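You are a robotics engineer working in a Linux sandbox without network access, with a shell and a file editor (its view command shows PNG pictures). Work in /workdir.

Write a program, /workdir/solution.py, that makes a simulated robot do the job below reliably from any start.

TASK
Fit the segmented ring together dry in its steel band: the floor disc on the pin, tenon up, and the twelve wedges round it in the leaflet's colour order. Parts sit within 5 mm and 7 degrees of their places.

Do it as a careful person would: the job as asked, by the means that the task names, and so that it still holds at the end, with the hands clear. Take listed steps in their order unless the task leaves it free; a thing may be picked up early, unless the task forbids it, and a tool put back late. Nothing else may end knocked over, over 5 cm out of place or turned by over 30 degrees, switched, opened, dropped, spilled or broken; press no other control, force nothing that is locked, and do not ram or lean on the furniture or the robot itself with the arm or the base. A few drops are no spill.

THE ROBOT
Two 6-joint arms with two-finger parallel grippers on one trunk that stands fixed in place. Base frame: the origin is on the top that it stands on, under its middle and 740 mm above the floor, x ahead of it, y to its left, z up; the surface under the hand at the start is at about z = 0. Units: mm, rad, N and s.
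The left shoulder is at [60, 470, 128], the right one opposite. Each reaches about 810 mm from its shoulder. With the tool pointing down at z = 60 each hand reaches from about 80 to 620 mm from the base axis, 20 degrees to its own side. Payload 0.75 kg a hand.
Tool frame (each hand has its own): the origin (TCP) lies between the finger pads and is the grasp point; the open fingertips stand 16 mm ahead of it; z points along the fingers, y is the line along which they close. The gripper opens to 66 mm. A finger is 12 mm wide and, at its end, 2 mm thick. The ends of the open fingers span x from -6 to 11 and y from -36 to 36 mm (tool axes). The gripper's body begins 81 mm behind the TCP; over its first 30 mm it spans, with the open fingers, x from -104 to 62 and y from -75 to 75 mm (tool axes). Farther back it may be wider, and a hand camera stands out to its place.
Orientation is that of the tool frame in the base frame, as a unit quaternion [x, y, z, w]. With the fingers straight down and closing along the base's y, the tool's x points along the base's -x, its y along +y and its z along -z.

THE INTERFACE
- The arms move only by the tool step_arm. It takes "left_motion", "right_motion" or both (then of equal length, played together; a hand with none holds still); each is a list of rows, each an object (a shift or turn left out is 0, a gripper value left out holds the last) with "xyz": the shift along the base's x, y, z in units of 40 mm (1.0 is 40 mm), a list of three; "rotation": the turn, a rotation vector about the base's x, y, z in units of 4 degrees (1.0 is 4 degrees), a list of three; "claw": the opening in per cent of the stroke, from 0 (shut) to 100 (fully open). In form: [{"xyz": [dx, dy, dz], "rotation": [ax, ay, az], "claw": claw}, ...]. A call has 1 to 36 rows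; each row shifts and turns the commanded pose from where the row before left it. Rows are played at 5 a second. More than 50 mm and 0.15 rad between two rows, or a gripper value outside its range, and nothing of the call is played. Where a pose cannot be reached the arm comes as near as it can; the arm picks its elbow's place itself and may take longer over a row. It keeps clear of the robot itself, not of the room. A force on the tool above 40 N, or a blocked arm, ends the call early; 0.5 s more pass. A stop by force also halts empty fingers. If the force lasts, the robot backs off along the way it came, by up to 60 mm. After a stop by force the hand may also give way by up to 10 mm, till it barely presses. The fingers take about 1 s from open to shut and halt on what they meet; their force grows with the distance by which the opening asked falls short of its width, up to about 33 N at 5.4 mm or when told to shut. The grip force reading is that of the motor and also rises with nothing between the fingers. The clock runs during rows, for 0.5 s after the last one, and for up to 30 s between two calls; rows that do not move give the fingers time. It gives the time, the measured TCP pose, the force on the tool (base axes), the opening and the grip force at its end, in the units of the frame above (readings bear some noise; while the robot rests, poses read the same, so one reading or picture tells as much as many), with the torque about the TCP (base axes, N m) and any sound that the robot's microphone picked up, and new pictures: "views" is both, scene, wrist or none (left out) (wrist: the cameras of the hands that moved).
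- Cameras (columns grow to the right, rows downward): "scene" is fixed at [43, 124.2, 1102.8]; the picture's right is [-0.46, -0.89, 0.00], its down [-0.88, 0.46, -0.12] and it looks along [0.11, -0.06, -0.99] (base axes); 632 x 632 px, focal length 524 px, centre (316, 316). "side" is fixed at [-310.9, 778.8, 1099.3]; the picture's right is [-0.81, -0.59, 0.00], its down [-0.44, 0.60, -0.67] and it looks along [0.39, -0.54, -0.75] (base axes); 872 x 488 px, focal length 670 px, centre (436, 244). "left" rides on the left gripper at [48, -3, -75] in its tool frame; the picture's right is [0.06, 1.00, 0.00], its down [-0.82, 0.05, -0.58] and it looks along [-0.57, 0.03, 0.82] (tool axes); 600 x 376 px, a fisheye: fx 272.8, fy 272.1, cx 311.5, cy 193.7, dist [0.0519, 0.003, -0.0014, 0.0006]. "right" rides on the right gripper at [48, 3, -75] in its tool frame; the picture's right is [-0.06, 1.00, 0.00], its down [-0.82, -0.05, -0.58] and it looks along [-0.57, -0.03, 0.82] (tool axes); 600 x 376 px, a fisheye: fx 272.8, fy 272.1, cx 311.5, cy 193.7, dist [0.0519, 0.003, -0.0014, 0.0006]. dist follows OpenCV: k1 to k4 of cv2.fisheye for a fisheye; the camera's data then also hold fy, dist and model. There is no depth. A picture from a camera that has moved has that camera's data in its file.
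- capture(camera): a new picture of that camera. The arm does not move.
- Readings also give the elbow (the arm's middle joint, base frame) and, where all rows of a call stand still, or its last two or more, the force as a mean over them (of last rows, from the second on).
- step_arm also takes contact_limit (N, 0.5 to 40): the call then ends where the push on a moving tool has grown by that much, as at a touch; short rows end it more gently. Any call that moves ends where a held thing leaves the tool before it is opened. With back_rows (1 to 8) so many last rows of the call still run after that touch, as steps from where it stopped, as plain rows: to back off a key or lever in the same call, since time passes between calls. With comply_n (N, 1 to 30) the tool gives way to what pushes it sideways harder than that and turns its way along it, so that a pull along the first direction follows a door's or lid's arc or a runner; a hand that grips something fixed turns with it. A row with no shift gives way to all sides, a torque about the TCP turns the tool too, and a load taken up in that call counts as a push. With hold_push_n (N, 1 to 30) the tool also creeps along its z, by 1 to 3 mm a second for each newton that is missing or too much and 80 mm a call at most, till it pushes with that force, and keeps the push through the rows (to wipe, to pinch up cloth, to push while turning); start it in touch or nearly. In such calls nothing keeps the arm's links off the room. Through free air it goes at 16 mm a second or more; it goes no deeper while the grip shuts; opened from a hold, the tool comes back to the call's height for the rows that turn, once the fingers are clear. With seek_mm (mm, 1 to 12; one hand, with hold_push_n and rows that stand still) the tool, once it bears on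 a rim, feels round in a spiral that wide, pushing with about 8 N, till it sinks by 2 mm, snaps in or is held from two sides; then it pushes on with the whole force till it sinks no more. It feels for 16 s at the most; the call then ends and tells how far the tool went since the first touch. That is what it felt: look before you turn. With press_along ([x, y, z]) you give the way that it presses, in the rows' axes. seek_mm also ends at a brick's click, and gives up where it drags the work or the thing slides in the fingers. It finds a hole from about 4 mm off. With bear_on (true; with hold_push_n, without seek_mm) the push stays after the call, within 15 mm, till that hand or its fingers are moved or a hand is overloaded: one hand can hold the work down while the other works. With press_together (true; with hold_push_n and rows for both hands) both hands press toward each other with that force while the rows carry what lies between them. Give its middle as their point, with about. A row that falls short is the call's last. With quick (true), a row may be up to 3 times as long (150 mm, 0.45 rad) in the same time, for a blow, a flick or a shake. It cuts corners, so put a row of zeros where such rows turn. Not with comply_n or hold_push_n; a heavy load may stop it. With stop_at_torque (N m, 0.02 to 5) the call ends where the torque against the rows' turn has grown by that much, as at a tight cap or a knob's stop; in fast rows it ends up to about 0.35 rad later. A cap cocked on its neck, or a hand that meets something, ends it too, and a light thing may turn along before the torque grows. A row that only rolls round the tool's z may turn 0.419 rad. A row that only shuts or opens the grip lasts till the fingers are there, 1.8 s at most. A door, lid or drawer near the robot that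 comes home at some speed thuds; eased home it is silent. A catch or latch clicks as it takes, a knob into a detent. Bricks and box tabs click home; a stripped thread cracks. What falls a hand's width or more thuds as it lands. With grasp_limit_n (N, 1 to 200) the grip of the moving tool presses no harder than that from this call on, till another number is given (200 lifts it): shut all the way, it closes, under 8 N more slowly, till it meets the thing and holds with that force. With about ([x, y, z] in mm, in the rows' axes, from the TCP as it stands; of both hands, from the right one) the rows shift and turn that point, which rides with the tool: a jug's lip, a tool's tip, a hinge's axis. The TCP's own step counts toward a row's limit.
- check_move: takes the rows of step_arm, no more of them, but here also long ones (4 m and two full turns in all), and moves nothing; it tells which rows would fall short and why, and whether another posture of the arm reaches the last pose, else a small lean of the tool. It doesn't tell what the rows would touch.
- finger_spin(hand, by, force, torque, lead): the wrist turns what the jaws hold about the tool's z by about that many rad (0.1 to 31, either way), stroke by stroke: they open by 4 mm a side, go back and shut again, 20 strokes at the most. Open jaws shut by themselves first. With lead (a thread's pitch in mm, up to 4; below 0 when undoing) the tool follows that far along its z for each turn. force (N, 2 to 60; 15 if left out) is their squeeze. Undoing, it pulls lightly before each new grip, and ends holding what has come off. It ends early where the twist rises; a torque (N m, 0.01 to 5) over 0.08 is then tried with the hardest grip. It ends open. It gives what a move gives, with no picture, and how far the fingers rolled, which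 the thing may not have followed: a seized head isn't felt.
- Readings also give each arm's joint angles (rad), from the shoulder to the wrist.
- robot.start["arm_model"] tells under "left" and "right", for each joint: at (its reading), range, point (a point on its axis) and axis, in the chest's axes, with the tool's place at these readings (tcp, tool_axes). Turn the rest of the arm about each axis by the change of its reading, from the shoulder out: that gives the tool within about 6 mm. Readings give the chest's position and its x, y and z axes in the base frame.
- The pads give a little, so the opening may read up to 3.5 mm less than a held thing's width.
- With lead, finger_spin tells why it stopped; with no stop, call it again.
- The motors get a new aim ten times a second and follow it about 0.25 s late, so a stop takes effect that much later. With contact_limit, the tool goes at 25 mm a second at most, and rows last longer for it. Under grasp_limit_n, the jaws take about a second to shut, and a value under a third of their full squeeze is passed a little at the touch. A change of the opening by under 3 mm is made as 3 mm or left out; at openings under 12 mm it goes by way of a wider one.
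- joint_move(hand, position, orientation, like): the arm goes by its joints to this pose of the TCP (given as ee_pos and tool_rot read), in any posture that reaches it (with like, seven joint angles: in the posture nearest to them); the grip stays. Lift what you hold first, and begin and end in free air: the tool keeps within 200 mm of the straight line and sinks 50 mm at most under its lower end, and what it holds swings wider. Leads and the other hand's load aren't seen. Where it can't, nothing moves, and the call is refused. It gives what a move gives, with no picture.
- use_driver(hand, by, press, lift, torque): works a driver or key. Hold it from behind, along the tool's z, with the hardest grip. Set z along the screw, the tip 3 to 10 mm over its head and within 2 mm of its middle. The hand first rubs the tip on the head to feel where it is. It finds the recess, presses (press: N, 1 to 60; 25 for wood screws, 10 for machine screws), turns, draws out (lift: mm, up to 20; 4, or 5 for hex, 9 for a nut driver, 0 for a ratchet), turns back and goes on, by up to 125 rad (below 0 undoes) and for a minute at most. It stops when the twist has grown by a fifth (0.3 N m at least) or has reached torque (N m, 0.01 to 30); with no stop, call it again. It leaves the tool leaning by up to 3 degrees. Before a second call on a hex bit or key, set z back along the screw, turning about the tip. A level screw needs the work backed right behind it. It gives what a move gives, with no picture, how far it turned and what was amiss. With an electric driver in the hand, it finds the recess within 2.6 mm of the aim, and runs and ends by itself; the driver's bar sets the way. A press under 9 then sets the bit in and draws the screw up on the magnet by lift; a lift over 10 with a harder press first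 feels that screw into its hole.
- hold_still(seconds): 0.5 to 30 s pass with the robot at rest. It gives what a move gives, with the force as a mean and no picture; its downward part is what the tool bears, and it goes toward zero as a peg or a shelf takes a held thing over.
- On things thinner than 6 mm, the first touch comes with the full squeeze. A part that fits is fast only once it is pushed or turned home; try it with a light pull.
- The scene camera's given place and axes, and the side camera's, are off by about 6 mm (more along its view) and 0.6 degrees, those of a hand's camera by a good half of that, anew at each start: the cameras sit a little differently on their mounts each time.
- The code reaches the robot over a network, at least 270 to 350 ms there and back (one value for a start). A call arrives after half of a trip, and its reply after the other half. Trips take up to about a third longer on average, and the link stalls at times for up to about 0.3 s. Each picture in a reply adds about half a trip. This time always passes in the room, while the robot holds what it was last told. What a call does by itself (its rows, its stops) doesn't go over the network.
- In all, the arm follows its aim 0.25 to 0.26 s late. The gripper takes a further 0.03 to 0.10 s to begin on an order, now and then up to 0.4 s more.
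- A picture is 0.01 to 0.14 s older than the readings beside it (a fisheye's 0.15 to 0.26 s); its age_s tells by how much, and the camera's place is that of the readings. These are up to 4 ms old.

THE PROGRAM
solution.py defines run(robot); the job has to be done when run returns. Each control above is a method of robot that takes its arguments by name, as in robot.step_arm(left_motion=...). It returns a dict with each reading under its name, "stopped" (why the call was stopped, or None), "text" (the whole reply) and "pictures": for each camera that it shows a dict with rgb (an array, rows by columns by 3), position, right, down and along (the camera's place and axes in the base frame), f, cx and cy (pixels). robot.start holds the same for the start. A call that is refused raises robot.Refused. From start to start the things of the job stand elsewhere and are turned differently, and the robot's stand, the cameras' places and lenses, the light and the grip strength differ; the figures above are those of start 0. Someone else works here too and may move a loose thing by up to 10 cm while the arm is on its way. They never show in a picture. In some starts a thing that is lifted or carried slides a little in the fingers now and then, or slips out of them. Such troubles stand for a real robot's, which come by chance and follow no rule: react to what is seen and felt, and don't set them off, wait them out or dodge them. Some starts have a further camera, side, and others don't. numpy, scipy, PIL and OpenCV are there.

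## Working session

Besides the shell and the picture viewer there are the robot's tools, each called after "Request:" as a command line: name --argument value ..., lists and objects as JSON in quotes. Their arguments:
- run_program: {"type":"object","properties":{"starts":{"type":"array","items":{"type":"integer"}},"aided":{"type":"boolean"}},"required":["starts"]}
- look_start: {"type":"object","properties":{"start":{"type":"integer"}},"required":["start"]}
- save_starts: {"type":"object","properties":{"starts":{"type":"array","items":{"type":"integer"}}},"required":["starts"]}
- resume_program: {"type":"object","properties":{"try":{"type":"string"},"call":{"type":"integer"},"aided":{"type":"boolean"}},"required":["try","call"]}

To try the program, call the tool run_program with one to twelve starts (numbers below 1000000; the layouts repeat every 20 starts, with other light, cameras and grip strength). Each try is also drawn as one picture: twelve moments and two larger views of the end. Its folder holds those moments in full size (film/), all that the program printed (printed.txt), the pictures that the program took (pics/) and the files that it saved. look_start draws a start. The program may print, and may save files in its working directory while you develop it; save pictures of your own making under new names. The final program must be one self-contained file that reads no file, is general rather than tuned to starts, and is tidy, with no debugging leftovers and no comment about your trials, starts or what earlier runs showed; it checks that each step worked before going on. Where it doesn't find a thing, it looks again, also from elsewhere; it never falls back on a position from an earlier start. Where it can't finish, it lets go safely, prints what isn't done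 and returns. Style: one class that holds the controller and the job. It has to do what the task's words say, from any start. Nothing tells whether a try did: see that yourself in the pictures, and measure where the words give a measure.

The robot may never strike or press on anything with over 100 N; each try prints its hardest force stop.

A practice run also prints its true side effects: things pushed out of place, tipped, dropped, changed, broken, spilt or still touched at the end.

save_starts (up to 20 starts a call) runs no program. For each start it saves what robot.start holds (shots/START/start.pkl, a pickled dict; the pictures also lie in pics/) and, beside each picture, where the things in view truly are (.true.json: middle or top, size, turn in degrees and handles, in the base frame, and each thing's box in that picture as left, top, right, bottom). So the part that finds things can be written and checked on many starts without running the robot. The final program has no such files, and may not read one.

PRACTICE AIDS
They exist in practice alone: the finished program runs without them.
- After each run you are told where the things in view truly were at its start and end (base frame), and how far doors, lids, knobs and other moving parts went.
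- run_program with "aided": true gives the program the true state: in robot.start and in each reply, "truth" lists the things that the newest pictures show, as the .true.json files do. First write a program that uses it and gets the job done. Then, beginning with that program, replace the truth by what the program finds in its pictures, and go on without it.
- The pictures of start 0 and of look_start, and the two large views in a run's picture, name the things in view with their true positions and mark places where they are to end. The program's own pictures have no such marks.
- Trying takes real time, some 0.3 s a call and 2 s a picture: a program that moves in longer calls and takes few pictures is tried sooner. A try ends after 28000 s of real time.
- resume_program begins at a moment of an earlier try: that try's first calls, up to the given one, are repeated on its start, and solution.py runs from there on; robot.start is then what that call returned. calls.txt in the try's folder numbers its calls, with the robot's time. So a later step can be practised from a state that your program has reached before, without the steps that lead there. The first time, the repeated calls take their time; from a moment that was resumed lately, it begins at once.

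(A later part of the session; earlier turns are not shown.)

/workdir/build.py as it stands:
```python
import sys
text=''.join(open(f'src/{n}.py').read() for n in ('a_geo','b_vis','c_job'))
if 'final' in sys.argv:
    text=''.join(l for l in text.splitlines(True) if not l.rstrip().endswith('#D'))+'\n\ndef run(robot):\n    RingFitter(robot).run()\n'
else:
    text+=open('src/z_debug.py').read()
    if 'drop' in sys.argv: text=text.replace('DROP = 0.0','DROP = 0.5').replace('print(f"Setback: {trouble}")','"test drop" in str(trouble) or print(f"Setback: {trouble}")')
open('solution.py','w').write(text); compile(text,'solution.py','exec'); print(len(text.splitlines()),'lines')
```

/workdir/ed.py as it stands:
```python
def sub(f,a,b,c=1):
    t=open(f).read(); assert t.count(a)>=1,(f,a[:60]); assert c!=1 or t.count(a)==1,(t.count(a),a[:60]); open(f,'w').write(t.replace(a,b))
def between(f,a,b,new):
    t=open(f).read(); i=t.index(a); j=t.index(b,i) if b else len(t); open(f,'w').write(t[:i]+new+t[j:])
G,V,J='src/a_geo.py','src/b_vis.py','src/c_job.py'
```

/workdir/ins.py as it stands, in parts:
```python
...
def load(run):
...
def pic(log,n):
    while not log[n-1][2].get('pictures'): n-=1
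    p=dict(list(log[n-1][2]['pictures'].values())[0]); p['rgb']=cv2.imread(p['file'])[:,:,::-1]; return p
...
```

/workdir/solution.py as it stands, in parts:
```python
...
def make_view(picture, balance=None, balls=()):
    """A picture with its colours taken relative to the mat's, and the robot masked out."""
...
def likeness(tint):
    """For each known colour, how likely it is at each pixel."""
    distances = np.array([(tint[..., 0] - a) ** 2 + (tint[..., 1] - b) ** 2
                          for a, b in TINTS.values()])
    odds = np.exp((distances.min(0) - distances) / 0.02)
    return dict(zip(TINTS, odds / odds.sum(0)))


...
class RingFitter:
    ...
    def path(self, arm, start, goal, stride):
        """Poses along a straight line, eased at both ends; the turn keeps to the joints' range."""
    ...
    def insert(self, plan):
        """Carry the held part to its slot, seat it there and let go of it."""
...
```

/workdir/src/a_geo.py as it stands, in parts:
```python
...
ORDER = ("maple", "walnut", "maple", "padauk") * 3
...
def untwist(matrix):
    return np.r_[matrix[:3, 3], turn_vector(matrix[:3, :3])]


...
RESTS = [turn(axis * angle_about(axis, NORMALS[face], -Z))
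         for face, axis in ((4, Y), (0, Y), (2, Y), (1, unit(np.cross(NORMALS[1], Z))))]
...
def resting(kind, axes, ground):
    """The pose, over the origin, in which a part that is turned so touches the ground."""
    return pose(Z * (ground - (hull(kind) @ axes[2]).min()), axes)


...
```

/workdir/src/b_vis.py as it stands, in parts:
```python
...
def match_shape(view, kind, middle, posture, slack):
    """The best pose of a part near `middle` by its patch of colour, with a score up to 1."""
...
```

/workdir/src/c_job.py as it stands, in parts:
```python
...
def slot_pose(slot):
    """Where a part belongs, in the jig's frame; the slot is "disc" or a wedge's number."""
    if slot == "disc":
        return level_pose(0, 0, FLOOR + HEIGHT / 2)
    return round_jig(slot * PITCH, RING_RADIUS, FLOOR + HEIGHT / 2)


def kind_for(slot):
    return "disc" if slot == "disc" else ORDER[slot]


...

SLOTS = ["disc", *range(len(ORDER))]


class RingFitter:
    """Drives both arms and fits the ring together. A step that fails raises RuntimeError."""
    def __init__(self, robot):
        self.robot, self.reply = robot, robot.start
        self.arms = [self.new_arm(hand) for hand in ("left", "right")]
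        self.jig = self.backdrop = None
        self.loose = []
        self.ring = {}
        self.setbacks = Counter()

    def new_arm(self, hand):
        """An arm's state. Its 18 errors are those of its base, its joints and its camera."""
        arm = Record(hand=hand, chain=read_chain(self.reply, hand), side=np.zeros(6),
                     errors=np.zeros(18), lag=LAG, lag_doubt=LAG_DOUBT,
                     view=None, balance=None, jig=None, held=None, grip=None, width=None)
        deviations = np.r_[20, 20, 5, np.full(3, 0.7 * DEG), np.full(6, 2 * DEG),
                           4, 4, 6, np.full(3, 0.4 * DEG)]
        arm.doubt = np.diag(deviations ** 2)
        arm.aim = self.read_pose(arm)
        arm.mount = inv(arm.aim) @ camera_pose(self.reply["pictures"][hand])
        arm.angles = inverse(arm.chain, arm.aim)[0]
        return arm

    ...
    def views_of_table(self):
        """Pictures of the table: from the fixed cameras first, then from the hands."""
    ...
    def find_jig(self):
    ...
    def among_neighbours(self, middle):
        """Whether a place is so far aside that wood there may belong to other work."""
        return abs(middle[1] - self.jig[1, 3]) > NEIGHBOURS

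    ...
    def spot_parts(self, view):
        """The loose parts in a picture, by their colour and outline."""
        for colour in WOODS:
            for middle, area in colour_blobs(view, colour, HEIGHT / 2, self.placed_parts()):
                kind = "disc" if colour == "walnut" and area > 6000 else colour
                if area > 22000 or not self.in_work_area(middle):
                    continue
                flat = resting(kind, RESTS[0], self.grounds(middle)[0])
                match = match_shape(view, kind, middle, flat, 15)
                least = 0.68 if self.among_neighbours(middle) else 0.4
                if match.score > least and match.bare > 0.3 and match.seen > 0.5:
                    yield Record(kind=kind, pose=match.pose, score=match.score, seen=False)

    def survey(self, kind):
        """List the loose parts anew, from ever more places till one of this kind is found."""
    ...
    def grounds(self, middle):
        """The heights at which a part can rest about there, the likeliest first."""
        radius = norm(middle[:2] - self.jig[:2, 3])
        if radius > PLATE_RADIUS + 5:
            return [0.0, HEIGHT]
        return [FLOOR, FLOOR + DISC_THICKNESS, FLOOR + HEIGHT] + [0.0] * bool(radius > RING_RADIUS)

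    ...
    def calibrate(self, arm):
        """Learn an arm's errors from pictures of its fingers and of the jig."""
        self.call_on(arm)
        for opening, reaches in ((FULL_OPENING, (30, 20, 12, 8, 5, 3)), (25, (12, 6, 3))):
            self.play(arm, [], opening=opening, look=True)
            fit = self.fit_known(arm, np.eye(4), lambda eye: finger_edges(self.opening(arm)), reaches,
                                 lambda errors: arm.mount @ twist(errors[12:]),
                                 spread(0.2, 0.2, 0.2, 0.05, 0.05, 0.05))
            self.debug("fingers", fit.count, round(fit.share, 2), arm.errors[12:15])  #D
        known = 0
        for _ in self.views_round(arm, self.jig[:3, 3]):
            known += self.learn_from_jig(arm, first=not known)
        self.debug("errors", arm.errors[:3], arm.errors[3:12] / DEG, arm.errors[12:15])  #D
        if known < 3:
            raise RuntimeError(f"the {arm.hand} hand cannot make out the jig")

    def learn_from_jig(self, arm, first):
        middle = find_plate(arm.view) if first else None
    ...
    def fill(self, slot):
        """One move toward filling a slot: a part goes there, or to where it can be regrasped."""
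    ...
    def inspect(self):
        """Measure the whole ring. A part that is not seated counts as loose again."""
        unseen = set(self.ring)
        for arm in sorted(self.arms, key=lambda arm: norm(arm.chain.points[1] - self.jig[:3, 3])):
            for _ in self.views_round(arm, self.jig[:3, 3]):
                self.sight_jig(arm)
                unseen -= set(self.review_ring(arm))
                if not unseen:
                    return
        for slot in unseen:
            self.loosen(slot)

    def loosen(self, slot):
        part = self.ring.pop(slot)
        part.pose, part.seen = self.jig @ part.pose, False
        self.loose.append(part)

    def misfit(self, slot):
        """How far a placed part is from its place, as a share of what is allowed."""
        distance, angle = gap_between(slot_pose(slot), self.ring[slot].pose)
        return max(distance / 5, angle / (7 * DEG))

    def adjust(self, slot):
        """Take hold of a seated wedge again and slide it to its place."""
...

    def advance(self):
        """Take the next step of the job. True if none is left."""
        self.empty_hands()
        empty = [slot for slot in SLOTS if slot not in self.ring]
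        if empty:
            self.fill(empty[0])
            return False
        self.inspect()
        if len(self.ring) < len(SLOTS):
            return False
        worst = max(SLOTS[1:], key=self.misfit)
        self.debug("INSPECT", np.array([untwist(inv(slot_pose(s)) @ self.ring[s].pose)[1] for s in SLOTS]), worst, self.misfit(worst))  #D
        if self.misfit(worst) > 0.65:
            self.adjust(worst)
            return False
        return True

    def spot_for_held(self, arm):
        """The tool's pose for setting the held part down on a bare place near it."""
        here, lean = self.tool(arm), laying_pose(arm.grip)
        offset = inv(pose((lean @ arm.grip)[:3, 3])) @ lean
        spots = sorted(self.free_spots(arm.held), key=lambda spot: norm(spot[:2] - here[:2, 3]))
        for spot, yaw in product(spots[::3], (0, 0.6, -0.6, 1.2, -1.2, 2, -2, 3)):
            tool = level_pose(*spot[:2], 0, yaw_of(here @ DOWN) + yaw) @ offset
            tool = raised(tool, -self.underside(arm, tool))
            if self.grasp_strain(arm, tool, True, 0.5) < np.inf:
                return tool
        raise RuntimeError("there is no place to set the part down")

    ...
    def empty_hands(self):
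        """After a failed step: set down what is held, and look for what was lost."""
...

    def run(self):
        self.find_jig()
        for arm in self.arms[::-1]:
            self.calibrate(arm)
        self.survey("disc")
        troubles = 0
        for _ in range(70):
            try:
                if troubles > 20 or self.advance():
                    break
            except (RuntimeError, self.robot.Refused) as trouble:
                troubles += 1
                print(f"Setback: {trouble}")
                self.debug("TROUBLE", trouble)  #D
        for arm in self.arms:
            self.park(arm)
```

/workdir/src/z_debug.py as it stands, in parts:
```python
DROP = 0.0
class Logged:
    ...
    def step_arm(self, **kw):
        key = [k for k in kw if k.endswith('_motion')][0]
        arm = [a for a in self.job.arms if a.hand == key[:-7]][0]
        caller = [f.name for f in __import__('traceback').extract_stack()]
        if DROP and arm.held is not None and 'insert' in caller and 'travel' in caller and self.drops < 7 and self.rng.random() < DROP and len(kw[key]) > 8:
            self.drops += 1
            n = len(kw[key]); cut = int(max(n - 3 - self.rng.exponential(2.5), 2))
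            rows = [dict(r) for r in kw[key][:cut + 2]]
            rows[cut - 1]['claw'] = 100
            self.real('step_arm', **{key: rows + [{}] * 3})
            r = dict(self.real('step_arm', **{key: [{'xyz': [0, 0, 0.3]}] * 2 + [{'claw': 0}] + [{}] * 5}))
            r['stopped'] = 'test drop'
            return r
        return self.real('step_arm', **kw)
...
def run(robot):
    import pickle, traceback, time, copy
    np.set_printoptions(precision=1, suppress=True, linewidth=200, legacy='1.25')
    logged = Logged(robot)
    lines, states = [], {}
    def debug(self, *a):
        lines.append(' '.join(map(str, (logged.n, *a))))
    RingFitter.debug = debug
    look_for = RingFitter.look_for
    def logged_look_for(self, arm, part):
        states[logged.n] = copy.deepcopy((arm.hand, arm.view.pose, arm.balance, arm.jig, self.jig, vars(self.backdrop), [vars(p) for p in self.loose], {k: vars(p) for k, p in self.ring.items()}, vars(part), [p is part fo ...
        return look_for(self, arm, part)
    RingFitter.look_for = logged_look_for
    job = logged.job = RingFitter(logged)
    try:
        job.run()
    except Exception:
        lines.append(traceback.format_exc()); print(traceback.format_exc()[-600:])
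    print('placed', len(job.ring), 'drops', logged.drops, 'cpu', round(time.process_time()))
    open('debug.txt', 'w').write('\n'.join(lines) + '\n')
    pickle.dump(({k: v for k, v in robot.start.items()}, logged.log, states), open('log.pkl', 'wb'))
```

```bash
cd /workdir && python3 - <<'E'
from ed import *
between(J,'    def advance(self):','    def spot_for_held(','''    def advance(self):
        """Take the next step of the job. True if none is left."""
        self.empty_hands()
        untried = [arm for arm in self.arms if not arm.calibrated]
        empty = [slot for slot in SLOTS if slot not in self.ring]
        if self.jig is None:
            self.find_jig()
        elif untried:
            self.calibrate(untried[-1])
        elif empty:
            self.fill(empty[0])
        else:
            return self.finish()
        return False

''')
sub(J,'''    def advance(self):''','''    def finish(self):
        """Check the full ring and correct its worst wedge if need be. True if all is well."""
        self.inspect()
        if len(self.ring) < len(SLOTS):
            return False
        worst = max(SLOTS[1:], key=self.misfit)
        self.debug("INSPECT", np.array([untwist(inv(slot_pose(s)) @ self.ring[s].pose)[1] for s in SLOTS]), worst, self.misfit(worst))  #D
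        if self.misfit(worst) < 0.65:
            return True
        self.adjust(worst)
        return False

    def advance(self):''')
between(J,'    def run(self):',None,'''    def attempt(self, step, *arguments):
        """Take a step and give its result, or None if it fails."""
        try:
            return step(*arguments)
        except (RuntimeError, self.robot.Refused) as trouble:
            print(f"Setback: {trouble}")
            self.debug("TROUBLE", trouble)  #D
            return None

    def run(self):
        """Work till the ring is done, or till many steps in a row have not added to it."""
        done, most, idle = False, 0, 0
        while not done and idle < PATIENCE:
            done = self.attempt(self.advance)
            most, idle = max(most, len(self.ring)), 0 if len(self.ring) > most else idle + 1
            if idle % 7 == 6:
                self.loose = []
        self.attempt(self.empty_hands)
        for arm in self.arms:
            self.attempt(self.park, arm)
        missing = [kind_for(slot) for slot in SLOTS if slot not in self.ring]
        if done:
            print("The ring is fitted.")
        elif missing:
            print("Not done. Parts that are not in the ring:", ", ".join(missing))
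        else:
            print("Not done. All parts are in the ring, but it has not passed its check.")
''')
sub(J,'''view=None, balance=None, jig=None, held=None, grip=None, width=None)''','''calibrated=False, view=None, balance=None, jig=None,
                     held=None, grip=None, width=None)''')
sub(J,'''            raise RuntimeError(f"the {arm.hand} hand cannot make out the jig")
''','''            raise RuntimeError(f"the {arm.hand} hand cannot make out the jig")
        arm.calibrated = True
''')
sub(J,'''SLOTS = ["disc", *range(len(ORDER))]
''','''SLOTS = ["disc", *range(len(ORDER))]
PATIENCE = 30
''')
sub(J,'''        self.loose = []
        for view in self.views_of_table():
            for part in sorted''','''        self.loose, self.setbacks = [], Counter()
        for view in self.views_of_table():
            for part in sorted''')
E
grep -n "setbacks" src/c_job.py
```

```text
58:        self.setbacks = Counter()
344:        self.loose, self.setbacks = [], Counter()
589:                result[key] = cost + abs(tilt) + self.setbacks[name, key], tool
638:            cost = self.grasp_strain(arm, pick, True, 0.85) + self.setbacks[id(part), key]
872:        self.setbacks[id(plan.part), plan.key] += 0.2
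880:                self.setbacks[slot, plan.key] += 0.2
```

```bash
cd /workdir && python3 - <<'E'
from ed import *
sub(J,'''    def advance(self):
        """Take the next step of the job. True if none is left."""
        self.empty_hands()
''','''    def advance(self, afresh):
        """Take the next step of the job, `afresh` with a new survey. True if none is left."""
        self.empty_hands()
        if afresh:
            self.loose = []
''')
sub(J,'''            done = self.attempt(self.advance)
            most, idle = max(most, len(self.ring)), 0 if len(self.ring) > most else idle + 1
            if idle % 7 == 6:
                self.loose = []
''','''            done = self.attempt(self.advance, idle % 8 == 7)
            idle = 0 if len(self.ring) > most else idle + 1
            most = max(most, len(self.ring))
''')
sub(J,'''                flat = resting(kind, RESTS[0], self.grounds(middle)[0])
                match = match_shape(view, kind, middle, flat, 15)
                least = 0.68 if self.among_neighbours(middle) else 0.4
                if match.score > least and match.bare > 0.3 and match.seen > 0.5:''','''                ground = self.grounds(middle)[0]
                match = match_shape(view, kind, middle, resting(kind, RESTS[0], ground), 15)
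                least = 0.68 if self.among_neighbours(middle) else 0.4
                if match.score > least and match.seen > 0.5 and (match.bare > 0.3 or ground > 0):''')
sub(J,'''        """Measure the whole ring. A part that is not seated counts as loose again."""
        unseen = set(self.ring)
''','''        """Measure the whole ring. A wedge that is not seated counts as loose again."""
        unseen = set(self.ring) - {"disc"}
''')
Z='src/z_debug.py'
sub(Z,'self.drops < 7 and self.rng.random() < DROP and len(kw[key]) > 8:','self.drops < 4 and self.rng.random() < (0.8 if arm.held.kind == "disc" and self.drops < 2 else DROP) and len(kw[key]) > 8:')
sub(Z,'cut = int(max(n - 3 - self.rng.exponential(2.5), 2))','cut = int(self.rng.uniform(2, n - 2))')
sub(Z,'''    job = logged.job = RingFitter(logged)
''','''    misfit, inspect, tests = RingFitter.misfit, RingFitter.inspect, Record(n=0, slot=None)
    def test_inspect(self):
        inspect(self)
        tests.n += 1
        tests.slot = int(logged.rng.integers(12)) if DROP and tests.n == 1 else None
        if DROP and tests.n == 2 and len(self.ring) == 13:
            self.loosen(int(logged.rng.integers(12)))
    RingFitter.inspect = test_inspect
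    RingFitter.misfit = lambda self, slot: 1.0 if slot == tests.slot else misfit(self, slot)
    job = logged.job = RingFitter(logged)
''')
E
sed -i "s/DROP = 0.5/DROP = 0.2/" build.py; python3 build.py drop
```

```text
1771 lines
```

Request:
run_program --starts '[8,19,9,14,15,16,17,18]' --aided true

```text
start 8: the program ran to its end; ended at 758 s after 301 calls; force stops 0; side effects: none; picture: runs/014_start8/film.png
truly, at the start (base frame, mm): walnut floor disc middle [275.0, 274.0, 12.0], turned -110.0 degrees; maple wedge middle [99.0, -196.0, 12.0], turned -27.0 degrees; padauk wedge middle [202.0, -107.0, 12.0], turned 177.0 degrees; walnut wedge middle [195.0, -245.0, 12.0], turned 27.0 degrees; maple wedge middle [434.0, 8.0, 12.0], turned -169.0 degrees; padauk wedge middle [309.0, -162.0, 12.0], turned 35.0 degrees; walnut wedge middle [395.0, -129.0, 12.0], turned 30.0 degrees; maple wedge middle [408.0, -260.0, 12.0], turned 126.0 degrees; maple wedge middle [411.0, -60.0, 12.0], turned -18.0 degrees; walnut wedge middle [126.0, 187.0, 12.0], turned 61.0 degrees; maple wedge middle [188.0, 412.0, 12.0], turned -104.0 degrees; maple wedge middle [415.0, 352.0, 12.0], turned 62.0 degrees; padauk wedge middle [554.0, 322.0, 12.0], turned -95.0 degrees; leaflet middle [588.0, 5.0, 133.0], turned -89.0 degrees; small plywood quarter middle [346.0, 600.0, 6.0], turned -90.0 degrees; small plywood quarter middle [241.0, 600.0, 6.0], turned -90.0 degrees
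truly, at the end (base frame, mm): walnut floor disc middle [308.0, 70.0, 30.0], turned -78.0 degrees; maple wedge middle [266.0, -1.0, 30.0], turned 150.0 degrees; padauk wedge middle [380.0, 30.0, 30.0], turned -120.0 degrees; walnut wedge middle [307.0, -11.0, 30.0], turned 180.0 degrees; maple wedge middle [349.0, 142.0, 30.0], turned -30.0 degrees; padauk wedge middle [237.0, 31.0, 30.0], turned 120.0 degrees; walnut wedge middle [237.0, 112.0, 30.0], turned 59.0 degrees; maple wedge middle [225.0, 72.0, 30.0], turned 89.0 degrees; maple wedge middle [268.0, 141.0, 30.0], turned 30.0 degrees; walnut wedge middle [379.0, 112.0, 30.0], turned -60.0 degrees; maple wedge middle [348.0, -2.0, 30.0], turned -150.0 degrees; maple wedge middle [390.0, 71.0, 30.0], turned -90.0 degrees; padauk wedge middle [309.0, 153.0, 30.0], turned 0.0 degrees; small plywood quarter middle [241.0, 600.0, 6.0], turned -90.0 degrees; small plywood quarter middle [346.0, 600.0, 6.0], turned -90.0 degrees; t-nut board middle [288.0, -665.0, 9.0], turned -90.0 degrees
The ring is fitted.
placed 13 drops 3 cpu 39

start 19: the program ran to its end; ended at 835 s after 339 calls; force stops 0; side effects: none; picture: runs/014_start19/film.png
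truly, at the start (base frame, mm): walnut floor disc middle [456.0, 397.0, 12.0], turned 24.0 degrees; maple wedge middle [507.0, -24.0, 12.0], turned -10.0 degrees; padauk wedge middle [437.0, -114.0, 12.0], turned -107.0 degrees; walnut wedge middle [594.0, -309.0, 12.0], turned 62.0 degrees; maple wedge middle [463.0, -190.0, 12.0], turned -119.0 degrees; padauk wedge middle [307.0, -105.0, 12.0], turned -6.0 degrees; walnut wedge middle [162.0, 16.0, 12.0], turned -94.0 degrees; maple wedge middle [351.0, -267.0, 12.0], turned 176.0 degrees; maple wedge middle [497.0, -319.0, 12.0], turned 176.0 degrees; walnut wedge middle [150.0, 196.0, 12.0], turned -127.0 degrees; maple wedge middle [287.0, 264.0, 12.0], turned -95.0 degrees; maple wedge middle [177.0, 373.0, 12.0], turned 29.0 degrees; padauk wedge middle [133.0, 116.0, 12.0], turned 62.0 degrees; t-nut board middle [338.0, -665.0, 9.0], turned -90.0 degrees; drilled plywood arc middle [164.0, -740.0, 8.0], turned -90.0 degrees; leaflet middle [567.0, -900.0, 133.0], turned -90.0 degrees
truly, at the end (base frame, mm): walnut floor disc middle [358.0, 70.0, 30.0], turned 114.0 degrees; maple wedge middle [315.0, -1.0, 30.0], turned 149.0 degrees; padauk wedge middle [286.0, 30.0, 30.0], turned 119.0 degrees; walnut wedge middle [357.0, -12.0, 30.0], turned 180.0 degrees; maple wedge middle [402.0, 0.0, 30.0], turned -149.0 degrees; padauk wedge middle [431.0, 31.0, 30.0], turned -119.0 degrees; walnut wedge middle [287.0, 112.0, 30.0], turned 60.0 degrees; maple wedge middle [398.0, 142.0, 30.0], turned -29.0 degrees; maple wedge middle [316.0, 142.0, 30.0], turned 30.0 degrees; walnut wedge middle [429.0, 113.0, 30.0], turned -59.0 degrees; maple wedge middle [440.0, 72.0, 30.0], turned -89.0 degrees; maple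 wedge middle [276.0, 71.0, 30.0], turned 90.0 degrees; padauk wedge middle [357.0, 152.0, 30.0], turned 0.0 degrees; small plywood quarter middle [291.0, 600.0, 6.0], turned -90.0 degrees; small plywood quarter middle [396.0, 600.0, 6.0], turned -90.0 degrees; t-nut board middle [338.0, -665.0, 9.0], turned -90.0 degrees
The ring is fitted.
placed 13 drops 1 cpu 33

start 9: the program ran to its end; ended at 811 s after 317 calls; force stops 0; side effects: none; picture: runs/014_start9/film.png
truly, at the start (base frame, mm): walnut floor disc middle [485.0, 238.0, 12.0], turned 108.0 degrees; maple wedge middle [182.0, -59.0, 12.0], turned -115.0 degrees; padauk wedge middle [314.0, -182.0, 12.0], turned 10.0 degrees; walnut wedge middle [379.0, -317.0, 12.0], turned 78.0 degrees; maple wedge middle [202.0, -164.0, 12.0], turned -144.0 degrees; padauk wedge middle [277.0, -328.0, 12.0], turned -90.0 degrees; walnut wedge middle [401.0, -225.0, 12.0], turned 2.0 degrees; maple wedge middle [485.0, -202.0, 12.0], turned -37.0 degrees; maple wedge middle [604.0, -345.0, 12.0], turned -111.0 degrees; walnut wedge middle [289.0, 133.0, 12.0], turned 120.0 degrees; maple wedge middle [330.0, 277.0, 12.0], turned 47.0 degrees; maple wedge middle [417.0, 109.0, 12.0], turned -37.0 degrees; padauk wedge middle [182.0, 214.0, 12.0], turned -51.0 degrees; leaflet middle [641.0, -81.0, 133.0], turned -92.0 degrees; small plywood quarter middle [291.0, 500.0, 6.0], turned -90.0 degrees; small plywood quarter middle [396.0, 500.0, 6.0], turned -90.0 degrees
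truly, at the end (base frame, mm): walnut floor disc middle [358.0, -30.0, 30.0], turned -136.0 degrees; maple wedge middle [317.0, -100.0, 30.0], turned 149.0 degrees; padauk wedge middle [287.0, -69.0, 30.0], turned 120.0 degrees; walnut wedge middle [287.0, 12.0, 30.0], turned 60.0 degrees; maple wedge middle [276.0, -29.0, 30.0], turned 90.0 degrees; padauk wedge middle [429.0, -73.0, 30.0], turned -121.0 degrees; walnut wedge middle [357.0, -112.0, 30.0], turned 179.0 degrees; maple wedge middle [398.0, -102.0, 30.0], turned -151.0 degrees; maple wedge middle [441.0, -32.0, 30.0], turned -92.0 degrees; walnut wedge middle [429.0, 11.0, 30.0], turned -60.0 degrees; maple wedge middle [318.0, 42.0, 30.0], turned 30.0 degrees; maple wedge middle [399.0, 42.0, 30.0], turned -30.0 degrees; padauk wedge middle [358.0, 53.0, 30.0], turned 0.0 degrees; small plywood quarter middle [291.0, 500.0, 6.0], turned -90.0 degrees; small plywood quarter middle [396.0, 500.0, 6.0], turned -90.0 degrees; small plywood quarter middle [501.0, 490.0, 6.0], turned -90.0 degrees
The ring is fitted.
placed 13 drops 4 cpu 42

start 14: the program ran to its end; ended at 845 s after 326 calls; force stops 0; side effects: none; picture: runs/014_start14/film.png
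truly, at the start (base frame, mm): walnut floor disc middle [449.0, 328.0, 12.0], turned 86.0 degrees; maple wedge middle [42.0, -191.0, 12.0], turned -143.0 degrees; padauk wedge middle [39.0, -104.0, 12.0], turned -162.0 degrees; walnut wedge middle [393.0, 120.0, 12.0], turned 122.0 degrees; maple wedge middle [199.0, -379.0, 12.0], turned 56.0 degrees; padauk wedge middle [339.0, -256.0, 12.0], turned 109.0 degrees; walnut wedge middle [489.0, -329.0, 12.0], turned 73.0 degrees; maple wedge middle [217.0, -288.0, 12.0], turned -82.0 degrees; maple wedge middle [328.0, -114.0, 12.0], turned 61.0 degrees; walnut wedge middle [331.0, 228.0, 12.0], turned 37.0 degrees; maple wedge middle [252.0, 178.0, 12.0], turned 166.0 degrees; maple wedge middle [176.0, -177.0, 12.0], turned 49.0 degrees; padauk wedge middle [287.0, 357.0, 12.0], turned -36.0 degrees; leaflet middle [545.0, -42.0, 133.0], turned -91.0 degrees; small plywood quarter middle [401.0, 540.0, 6.0], turned -90.0 degrees; small plywood quarter middle [296.0, 550.0, 6.0], turned -90.0 degrees
truly, at the end (base frame, mm): walnut floor disc middle [258.0, 20.0, 30.0], turned -86.0 degrees; maple wedge middle [175.0, 21.0, 30.0], turned 90.0 degrees; padauk wedge middle [187.0, -20.0, 30.0], turned 120.0 degrees; walnut wedge middle [187.0, 62.0, 30.0], turned 60.0 degrees; maple wedge middle [341.0, 21.0, 30.0], turned -89.0 degrees; padauk wedge middle [329.0, -20.0, 30.0], turned -120.0 degrees; walnut wedge middle [257.0, -62.0, 30.0], turned 180.0 degrees; maple wedge middle [217.0, 92.0, 30.0], turned 30.0 degrees; maple wedge middle [299.0, -52.0, 30.0], turned -150.0 degrees; walnut wedge middle [329.0, 61.0, 30.0], turned -59.0 degrees; maple wedge middle [299.0, 91.0, 30.0], turned -30.0 degrees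; maple wedge middle [216.0, -50.0, 30.0], turned 150.0 degrees; padauk wedge middle [258.0, 101.0, 30.0], turned 0.0 degrees; small plywood quarter middle [296.0, 550.0, 6.0], turned -90.0 degrees; small plywood quarter middle [401.0, 540.0, 6.0], turned -90.0 degrees; small plywood quarter middle [191.0, 550.0, 6.0], turned -90.0 degrees
The ring is fitted.
placed 13 drops 4 cpu 44

start 15: the program ran to its end; ended at 1028 s after 368 calls; force stops 0; side effects: none; picture: runs/014_start15/film.png
truly, at the start (base frame, mm): walnut floor disc middle [485.0, 236.0, 12.0], turned 171.0 degrees; maple wedge middle [341.0, -204.0, 12.0], turned -82.0 degrees; padauk wedge middle [229.0, -207.0, 12.0], turned -13.0 degrees; walnut wedge middle [153.0, -20.0, 12.0], turned -114.0 degrees; maple wedge middle [364.0, -275.0, 12.0], turned 80.0 degrees; padauk wedge middle [493.0, -179.0, 12.0], turned -116.0 degrees; walnut wedge middle [482.0, -278.0, 12.0], turned -116.0 degrees; maple wedge middle [508.0, -373.0, 12.0], turned 137.0 degrees; maple wedge middle [224.0, -399.0, 12.0], turned -91.0 degrees; walnut wedge middle [267.0, 286.0, 12.0], turned -40.0 degrees; maple wedge middle [215.0, 216.0, 12.0], turned 157.0 degrees; maple wedge middle [360.0, 164.0, 12.0], turned -170.0 degrees; padauk wedge middle [493.0, 88.0, 12.0], turned -177.0 degrees; leaflet middle [643.0, -90.0, 133.0], turned -90.0 degrees; small plywood quarter middle [291.0, 500.0, 6.0], turned -90.0 degrees; small plywood quarter middle [396.0, 500.0, 6.0], turned -90.0 degrees
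truly, at the end (base frame, mm): walnut floor disc middle [358.0, -30.0, 30.0], turned 17.0 degrees; maple wedge middle [276.0, -29.0, 30.0], turned 90.0 degrees; padauk wedge middle [428.0, -72.0, 30.0], turned 60.0 degrees; walnut wedge middle [429.0, 11.0, 30.0], turned -60.0 degrees; maple wedge middle [441.0, -31.0, 30.0], turned -90.0 degrees; padauk wedge middle [286.0, -70.0, 30.0], turned 120.0 degrees; walnut wedge middle [356.0, -112.0, 30.0], turned 179.0 degrees; maple wedge middle [397.0, -102.0, 30.0], turned -150.0 degrees; maple wedge middle [315.0, -100.0, 30.0], turned 150.0 degrees; walnut wedge middle [287.0, 12.0, 30.0], turned 60.0 degrees; maple wedge middle [399.0, 42.0, 30.0], turned -30.0 degrees; maple wedge middle [317.0, 42.0, 30.0], turned 30.0 degrees; padauk wedge middle [358.0, 51.0, 30.0], turned 0.0 degrees; small plywood quarter middle [291.0, 500.0, 6.0], turned -90.0 degrees; small plywood quarter middle [396.0, 500.0, 6.0], turned -90.0 degrees; small plywood quarter middle [501.0, 490.0, 6.0], turned -90.0 degrees
The ring is fitted.
placed 13 drops 3 cpu 137

start 16: the program ran to its end; ended at 729 s after 283 calls; force stops 0; side effects: none; picture: runs/014_start16/film.png
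truly, at the start (base frame, mm): walnut floor disc middle [429.0, 365.0, 12.0], turned -88.0 degrees; maple wedge middle [440.0, -317.0, 12.0], turned -108.0 degrees; padauk wedge middle [119.0, -288.0, 12.0], turned 36.0 degrees; walnut wedge middle [117.0, -186.0, 12.0], turned 101.0 degrees; maple wedge middle [66.0, -78.0, 12.0], turned -55.0 degrees; padauk wedge middle [401.0, -88.0, 12.0], turned -101.0 degrees; walnut wedge middle [220.0, -323.0, 12.0], turned 85.0 degrees; maple wedge middle [372.0, -221.0, 12.0], turned 59.0 degrees; maple wedge middle [227.0, -160.0, 12.0], turned -49.0 degrees; walnut wedge middle [330.0, 240.0, 12.0], turned -13.0 degrees; maple wedge middle [105.0, 135.0, 12.0], turned -168.0 degrees; maple wedge middle [405.0, -11.0, 12.0], turned -90.0 degrees; padauk wedge middle [253.0, 273.0, 12.0], turned -103.0 degrees; leaflet middle [536.0, -1.0, 133.0], turned -90.0 degrees; small plywood quarter middle [296.0, 550.0, 6.0], turned -90.0 degrees; small plywood quarter middle [401.0, 540.0, 6.0], turned -90.0 degrees
truly, at the end (base frame, mm): walnut floor disc middle [258.0, 20.0, 30.0], turned -28.0 degrees; maple wedge middle [298.0, -51.0, 30.0], turned -150.0 degrees; padauk wedge middle [187.0, -20.0, 30.0], turned 120.0 degrees; walnut wedge middle [186.0, 62.0, 30.0], turned 60.0 degrees; maple wedge middle [341.0, 20.0, 30.0], turned -90.0 degrees; padauk wedge middle [329.0, -21.0, 30.0], turned -120.0 degrees; walnut wedge middle [257.0, -62.0, 30.0], turned 180.0 degrees; maple wedge middle [176.0, 21.0, 30.0], turned 90.0 degrees; maple wedge middle [216.0, -51.0, 30.0], turned 150.0 degrees; walnut wedge middle [330.0, 61.0, 30.0], turned -60.0 degrees; maple wedge middle [216.0, 91.0, 30.0], turned 30.0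 degrees; maple wedge middle [298.0, 90.0, 30.0], turned -30.0 degrees; padauk wedge middle [257.0, 103.0, 30.0], turned 0.0 degrees; small plywood quarter middle [296.0, 550.0, 6.0], turned -90.0 degrees; small plywood quarter middle [191.0, 550.0, 6.0], turned -90.0 degrees; small plywood quarter middle [401.0, 540.0, 6.0], turned -90.0 degrees
The ring is fitted.
placed 13 drops 1 cpu 39

start 17: the program ran to its end; ended at 1481 s after 653 calls; force stops 0; side effects: none; picture: runs/014_start17/film.png
truly, at the start (base frame, mm): walnut floor disc middle [432.0, 357.0, 12.0], turned 90.0 degrees; maple wedge middle [323.0, -354.0, 12.0], turned 142.0 degrees; padauk wedge middle [193.0, -133.0, 12.0], turned 28.0 degrees; walnut wedge middle [296.0, -168.0, 12.0], turned 99.0 degrees; maple wedge middle [352.0, -164.0, 12.0], turned 105.0 degrees; padauk wedge middle [418.0, -334.0, 12.0], turned -94.0 degrees; walnut wedge middle [234.0, -261.0, 12.0], turned 68.0 degrees; maple wedge middle [474.0, -216.0, 12.0], turned 89.0 degrees; maple wedge middle [303.0, -273.0, 12.0], turned 72.0 degrees; walnut wedge middle [304.0, 160.0, 12.0], turned -118.0 degrees; maple wedge middle [499.0, 243.0, 12.0], turned 164.0 degrees; maple wedge middle [139.0, 214.0, 12.0], turned -174.0 degrees; padauk wedge middle [497.0, 96.0, 12.0], turned 167.0 degrees; leaflet middle [646.0, -70.0, 133.0], turned -90.0 degrees
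truly, at the end (base frame, mm): walnut floor disc middle [358.0, 20.0, 30.0], turned 1.0 degrees; maple wedge middle [399.0, -52.0, 30.0], turned -151.0 degrees; padauk wedge middle [429.0, -21.0, 30.0], turned -120.0 degrees; walnut wedge middle [287.0, 63.0, 30.0], turned 59.0 degrees; maple wedge middle [276.0, 22.0, 30.0], turned 89.0 degrees; padauk wedge middle [287.0, -19.0, 30.0], turned 119.0 degrees; walnut wedge middle [357.0, -62.0, 30.0], turned 180.0 degrees; maple wedge middle [440.0, 20.0, 30.0], turned -90.0 degrees; maple wedge middle [316.0, -51.0, 30.0], turned 150.0 degrees; walnut wedge middle [430.0, 61.0, 30.0], turned -60.0 degrees; maple wedge middle [318.0, 92.0, 30.0], turned 29.0 degrees; maple wedge middle [400.0, 91.0, 30.0], turned -30.0 degrees; padauk wedge middle [359.0, 101.0, 30.0], turned -1.0 degrees; small plywood quarter middle [291.0, 550.0, 6.0], turned -90.0 degrees; small plywood quarter middle [396.0, 550.0, 6.0], turned -90.0 degrees; small plywood quarter middle [501.0, 540.0, 6.0], turned -90.0 degrees
Setback: the jig does not show in the hand's picture
Setback: the jig does not show in the hand's picture
Setback: the jig does not show in the hand's picture
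Setback: the jig does not show in the hand's picture
Setback: the jig does not show in the hand's picture
Setback: the jig does not show in the hand's picture
Setback: the jig does not show in the hand's picture
Setback: the jig does not show in the hand's picture
Setback: the jig does not show in the hand's picture
Setback: the jig does not show in the hand's picture
Setback: the jig does not show in the hand's picture
Setback: the jig does not show in the hand's picture
Setback: the jig does not show in the hand's picture
Setback: the jig does not show in the hand's picture
Setback: the jig does not show in the hand's picture
Setback: the jig does not show in the hand's picture
Setback: the jig does not show in the hand's picture
Setback: the jig does not show in the hand's picture
Setback: cannot make out the walnut part in the fingers
Setback: cannot make out the maple part in the fingers
The ring is fitted.
placed 13 drops 4 cpu 50

start 18: the program ran to its end; ended at 858 s after 331 calls; force stops 0; side effects: none; picture: runs/014_start18/film.png
truly, at the start (base frame, mm): walnut floor disc middle [364.0, 340.0, 12.0], turned 61.0 degrees; maple wedge middle [170.0, -133.0, 12.0], turned 30.0 degrees; padauk wedge middle [266.0, -192.0, 12.0], turned -84.0 degrees; walnut wedge middle [205.0, -60.0, 12.0], turned -168.0 degrees; maple wedge middle [200.0, -265.0, 12.0], turned 74.0 degrees; padauk wedge middle [352.0, -175.0, 12.0], turned 94.0 degrees; walnut wedge middle [261.0, -125.0, 12.0], turned 177.0 degrees; maple wedge middle [419.0, -226.0, 12.0], turned 84.0 degrees; maple wedge middle [410.0, -113.0, 12.0], turned -73.0 degrees; walnut wedge middle [158.0, 348.0, 12.0], turned 68.0 degrees; maple wedge middle [490.0, 195.0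, 12.0], turned 42.0 degrees; maple wedge middle [439.0, -14.0, 12.0], turned -108.0 degrees; padauk wedge middle [220.0, 239.0, 12.0], turned -146.0 degrees; t-nut board middle [288.0, -665.0, 9.0], turned -90.0 degrees; small plywood quarter middle [346.0, 600.0, 6.0], turned -90.0 degrees; small plywood quarter middle [241.0, 600.0, 6.0], turned -90.0 degrees
truly, at the end (base frame, mm): walnut floor disc middle [308.0, 70.0, 30.0], turned 155.0 degrees; maple wedge middle [226.0, 72.0, 30.0], turned 90.0 degrees; padauk wedge middle [237.0, 31.0, 30.0], turned 120.0 degrees; walnut wedge middle [238.0, 113.0, 30.0], turned 60.0 degrees; maple wedge middle [348.0, 0.0, 30.0], turned -150.0 degrees; padauk wedge middle [380.0, 29.0, 30.0], turned -120.0 degrees; walnut wedge middle [306.0, -12.0, 30.0], turned 180.0 degrees; maple wedge middle [391.0, 71.0, 30.0], turned -90.0 degrees; maple wedge middle [266.0, 0.0, 30.0], turned 150.0 degrees; walnut wedge middle [379.0, 111.0, 30.0], turned -60.0 degrees; maple wedge middle [350.0, 142.0, 30.0], turned -30.0 degrees; maple wedge middle [268.0, 142.0, 30.0], turned 30.0 degrees; padauk wedge middle [309.0, 152.0, 30.0], turned 0.0 degrees; small plywood quarter middle [241.0, 600.0, 6.0], turned -90.0 degrees; small plywood quarter middle [346.0, 600.0, 6.0], turned -90.0 degrees; t-nut board middle [288.0, -665.0, 9.0], turned -90.0 degrees
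The ring is fitted.
placed 13 drops 4 cpu 41
```

```bash
cd /workdir && grep -E "TROUBLE|PLAN|INSPECT" runs/014_start17/debug.txt | cut -c1-110 | sed -n '1,75p' | awk 'NR<14 || NR>34'; n=$(grep -m1 "does not show" runs/014_start17/debug.txt | cut -d' ' -f1); awk -v n=$n '$1>=n-8 && $1<=n' runs/014_start17/debug.txt | cut -c1-140; python3 ins.py 014_start17 $((n-1)) $n
```

```text
33 PLAN disc disc left 1 0 () [440.2 344.6  29. ] [364.9   7.7  46.8]
43 TROUBLE the left arm stopped: test drop
45 PLAN disc disc left 1 8 () [423.2 261.8  29.2] [367.1  10.5  46.3]
55 TROUBLE the left arm stopped: test drop
57 PLAN disc disc left 1 -8 () [405.1 210.9  30. ] [367.6   5.7  47. ]
67 TROUBLE the left arm stopped: test drop
69 PLAN disc disc left 1 0 () [402.8 198.2  29.5] [364.9   7.7  46.8]
78 TROUBLE the jig does not show in the hand's picture
88 PLAN disc disc left 1 0 () [178.4  81.2  29. ] [364.9   7.7  46.8]
98 TROUBLE the jig does not show in the hand's picture
105 PLAN disc disc left 1 8 () [183.3  78.8  28.9] [367.1  10.5  46.3]
113 TROUBLE the jig does not show in the hand's picture
119 PLAN disc disc left 1 -8 () [179.8  78.8  28.7] [367.6   5.7  47. ]
313 PLAN 1 1 left 1 0 () [439.  162.8  29.7] [436.5  50.3  46.8]
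321 TROUBLE the jig does not show in the hand's picture
329 PLAN 1 1 left -1 0 () [439.8 158.   29.2] [439.   46.   46.8]
337 TROUBLE the jig does not show in the hand's picture
345 PLAN 1 1 left 1 8 () [438.2 162.8  29. ] [435.7  51.6  46.3]
353 TROUBLE the jig does not show in the hand's picture
360 PLAN 1 1 left -1 -16 () [439.7 159.1  30.4] [437.5  48.6  47.1]
368 TROUBLE the jig does not show in the hand's picture
375 PLAN 1 1 left -1 -8 () [440.6 158.6  29.8] [438.3  47.3  47. ]
383 TROUBLE the jig does not show in the hand's picture
391 PLAN 1 1 left 1 16 () [437.8 164.5  28.3] [435.   52.8  45.7]
407 PLAN 2 2 left -1 0 () [146.2 201.   29. ] [409.7  76.6  46.8]
422 PLAN 3 3 left -1 8 () [502.8  82.5  28.5] [370.4  88.5  46.3]
432 TROUBLE the left arm stopped: test drop
434 PLAN 3 3 left -1 0 () [507.8 122.3  28.4] [368.9  88.5  46.8]
449 PLAN 4 4 left 1 0 () [510.  229.3  29. ] [323.3  75.9  46.8]
463 PLAN 5 5 right -1 -8 () [ 305.  -180.1   29.2] [296.2  47.7  47. ]
477 TROUBLE cannot make out the walnut part in the fingers
486 PLAN 5 5 left 1 0 () [218.5  77.2  29.2] [294.5  44.7  46.8]
502 PLAN 6 6 right -1 0 () [ 362.6 -174.3   28.2] [285.1   8.3  46.8]
515 TROUBLE cannot make out the maple part in the fingers
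524 PLAN 6 6 left 1 0 () [200.3  -2.1  28.9] [285.1   3.3  46.8]
540 PLAN 7 7 right -1 0 () [ 427.  -352.3   29. ] [295.2 -33.   46.8]
556 PLAN 8 8 right -1 0 () [ 314.  -285.2   29. ] [324.6 -63.6  46.8]
570 PLAN 9 9 right -1 0 () [ 243.4 -273.3   29. ] [365.3 -75.5  46.8]
584 PLAN 10 10 right 1 0 () [ 333.8 -369.9   29. ] [410.9 -62.9  46.8]
598 PLAN 11 11 right 1 -8 () [ 201.1 -146.8   29.2] [439.  -33.1  47. ]
618 INSPECT [-0.3 -0.2 -0.6 -1.1 -1.3 -0.7 -1.  -1.  -0.9 -0.8 -0.2 -0.9  0.3] 3 1.0
630 PLAN 7 7 right 1 0 () [298.2 -36.   46.9] [297.7 -37.3  46.8]
651 INSPECT [-0.5 -0.1 -0.5 -1.2 -1.4 -0.9 -1.4 -1.7 -1.9 -0.4  0.1 -0.3  0.5] 7 0.40235548470017124
71  locate disc 0.54 109 0.92 [405.3 200.5  13. ]
71 seen disc [405.3 200.5  13. ] 1.2 0 60.0 0.11218295681268267
72  near 24 92 0.8 [-0.5  0.6 -0.7  0.2  0.3 -0. ]
73  near 0 90 0.8 [-0.5  0.1  0.1  0.2  0.3 -0. ]
76 gripped 42.8
76  held 75 0.69 [ 0.1 -0.2  0.1 -0.3 -0.2 -0. ]
76  held 75 0.69 [ 0.1 -0.2  0.1 -0.3 -0.2 -0. ]
78  held 55 0.67 [ 0.2  0.1 -1.8 -0.   0.1 -0. ]
78  held 56 0.68 [ 0.2  0.1 -1.9 -0.   0.2 -0. ]
78  jig 71 0.4 [-0.  -0.1  0.1 -0.1  0.1  0. ]
78  jig 71 0.4 [-0.  -0.1  0.1 -0.1  0.1  0. ]
78 TROUBLE the jig does not show in the hand's picture
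```

View /workdir/tmp/a.png

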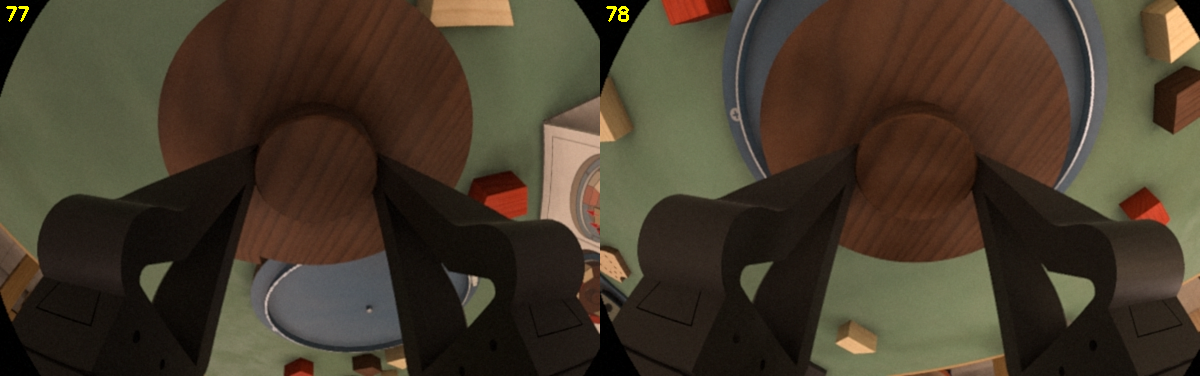

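```bash
cd /workdir && cat > tmp/q.py <<'E'
import sys; sys.path.insert(0,'.')
from solution import *
from ins import *
np.set_printoptions(precision=2,suppress=True,linewidth=200,legacy='1.25')
for run,n in (('014_start17',78),('014_start16',56)):
    st,log=load(run); p=pic(log,n); v=make_view(p); print(run,'balance',v.balance)
    if n==78:
        for x in list(range(118,168,2)): print(x,v.rgb[40,x],v.tint[40,x],v.dark[40,x],{k:round(float(a),2) for k,a in likeness(v.tint[40,x]).items() if a>.05})
E
python3 tmp/q.py; python3 ins.py 014_start17 321 477 515
```

```text
014_start17 balance [-0.16 -0.22  5.  ]
118 [84. 84. 62.] [ 0.15 -0.06 -0.47] 0.0 {'table': 0.43, 'maple': 0.47, 'grey': 0.11}
120 [84. 85. 63.] [ 0.15 -0.06 -0.48] 0.0 {'table': 0.42, 'maple': 0.47, 'grey': 0.1}
122 [81. 82. 59.] [ 0.16 -0.07 -0.49] 0.0 {'table': 0.39, 'maple': 0.51, 'grey': 0.1}
124 [85. 84. 66.] [ 0.17  0.01 -0.5 ] 0.0 {'table': 0.32, 'maple': 0.31, 'grey': 0.36}
126 [73. 73. 69.] [ 0.14  0.16 -0.59] 0.0 {'table': 0.09, 'plate': 0.1, 'grey': 0.8}
128 [71. 75. 78.] [ 0.11  0.25 -0.6 ] 0.0 {'plate': 0.45, 'grey': 0.52}
130 [67. 71. 71.] [ 0.11  0.25 -0.62] 1.0 {'plate': 0.43, 'grey': 0.55}
132 [64. 68. 72.] [ 0.11  0.26 -0.64] 1.0 {'plate': 0.5, 'grey': 0.49}
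134 [65. 69. 73.] [ 0.11  0.27 -0.66] 1.0 {'plate': 0.5, 'grey': 0.48}
136 [62. 67. 70.] [ 0.11  0.27 -0.69] 1.0 {'plate': 0.51, 'grey': 0.47}
138 [60. 62. 67.] [ 0.13  0.27 -0.75] 1.0 {'plate': 0.44, 'grey': 0.55}
140 [66. 64. 63.] [ 0.2   0.21 -0.61] 1.0 {'plate': 0.09, 'grey': 0.89}
142 [139. 129. 120.] [ 0.23  0.16 -0.19] 0.0 {'grey': 0.91}
144 [72. 68. 66.] [ 0.2   0.19 -0.56] 0.0 {'plate': 0.06, 'grey': 0.9}
146 [42. 48. 53.] [ 0.07  0.29 -0.97] 0.0 {'plate': 0.72, 'grey': 0.27}
148 [39. 45. 52.] [ 0.04  0.32 -1.04] 0.0 {'plate': 0.89, 'grey': 0.11}
150 [37. 40. 43.] [ 0.09  0.29 -1.1 ] 0.0 {'plate': 0.69, 'grey': 0.3}
152 [46. 47. 49.] [ 0.14  0.26 -1.01] 1.0 {'plate': 0.36, 'grey': 0.63}
154 [49. 49. 49.] [ 0.15  0.23 -0.94] 1.0 {'plate': 0.23, 'grey': 0.75}
156 [56. 57. 58.] [ 0.15  0.24 -0.84] 1.0 {'plate': 0.24, 'grey': 0.74}
158 [58. 58. 60.] [ 0.15  0.24 -0.79] 1.0 {'plate': 0.28, 'grey': 0.71}
160 [63. 64. 65.] [ 0.14  0.23 -0.73] 1.0 {'plate': 0.27, 'grey': 0.7}
162 [65. 67. 69.] [ 0.14  0.24 -0.69] 1.0 {'plate': 0.32, 'grey': 0.66}
164 [68. 69. 71.] [ 0.14  0.25 -0.68] 1.0 {'plate': 0.31, 'grey': 0.67}
166 [65. 68. 68.] [ 0.13  0.24 -0.68] 1.0 {'plate': 0.33, 'grey': 0.65}
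014_start16 balance [-0.19 -0.2   4.91]
```

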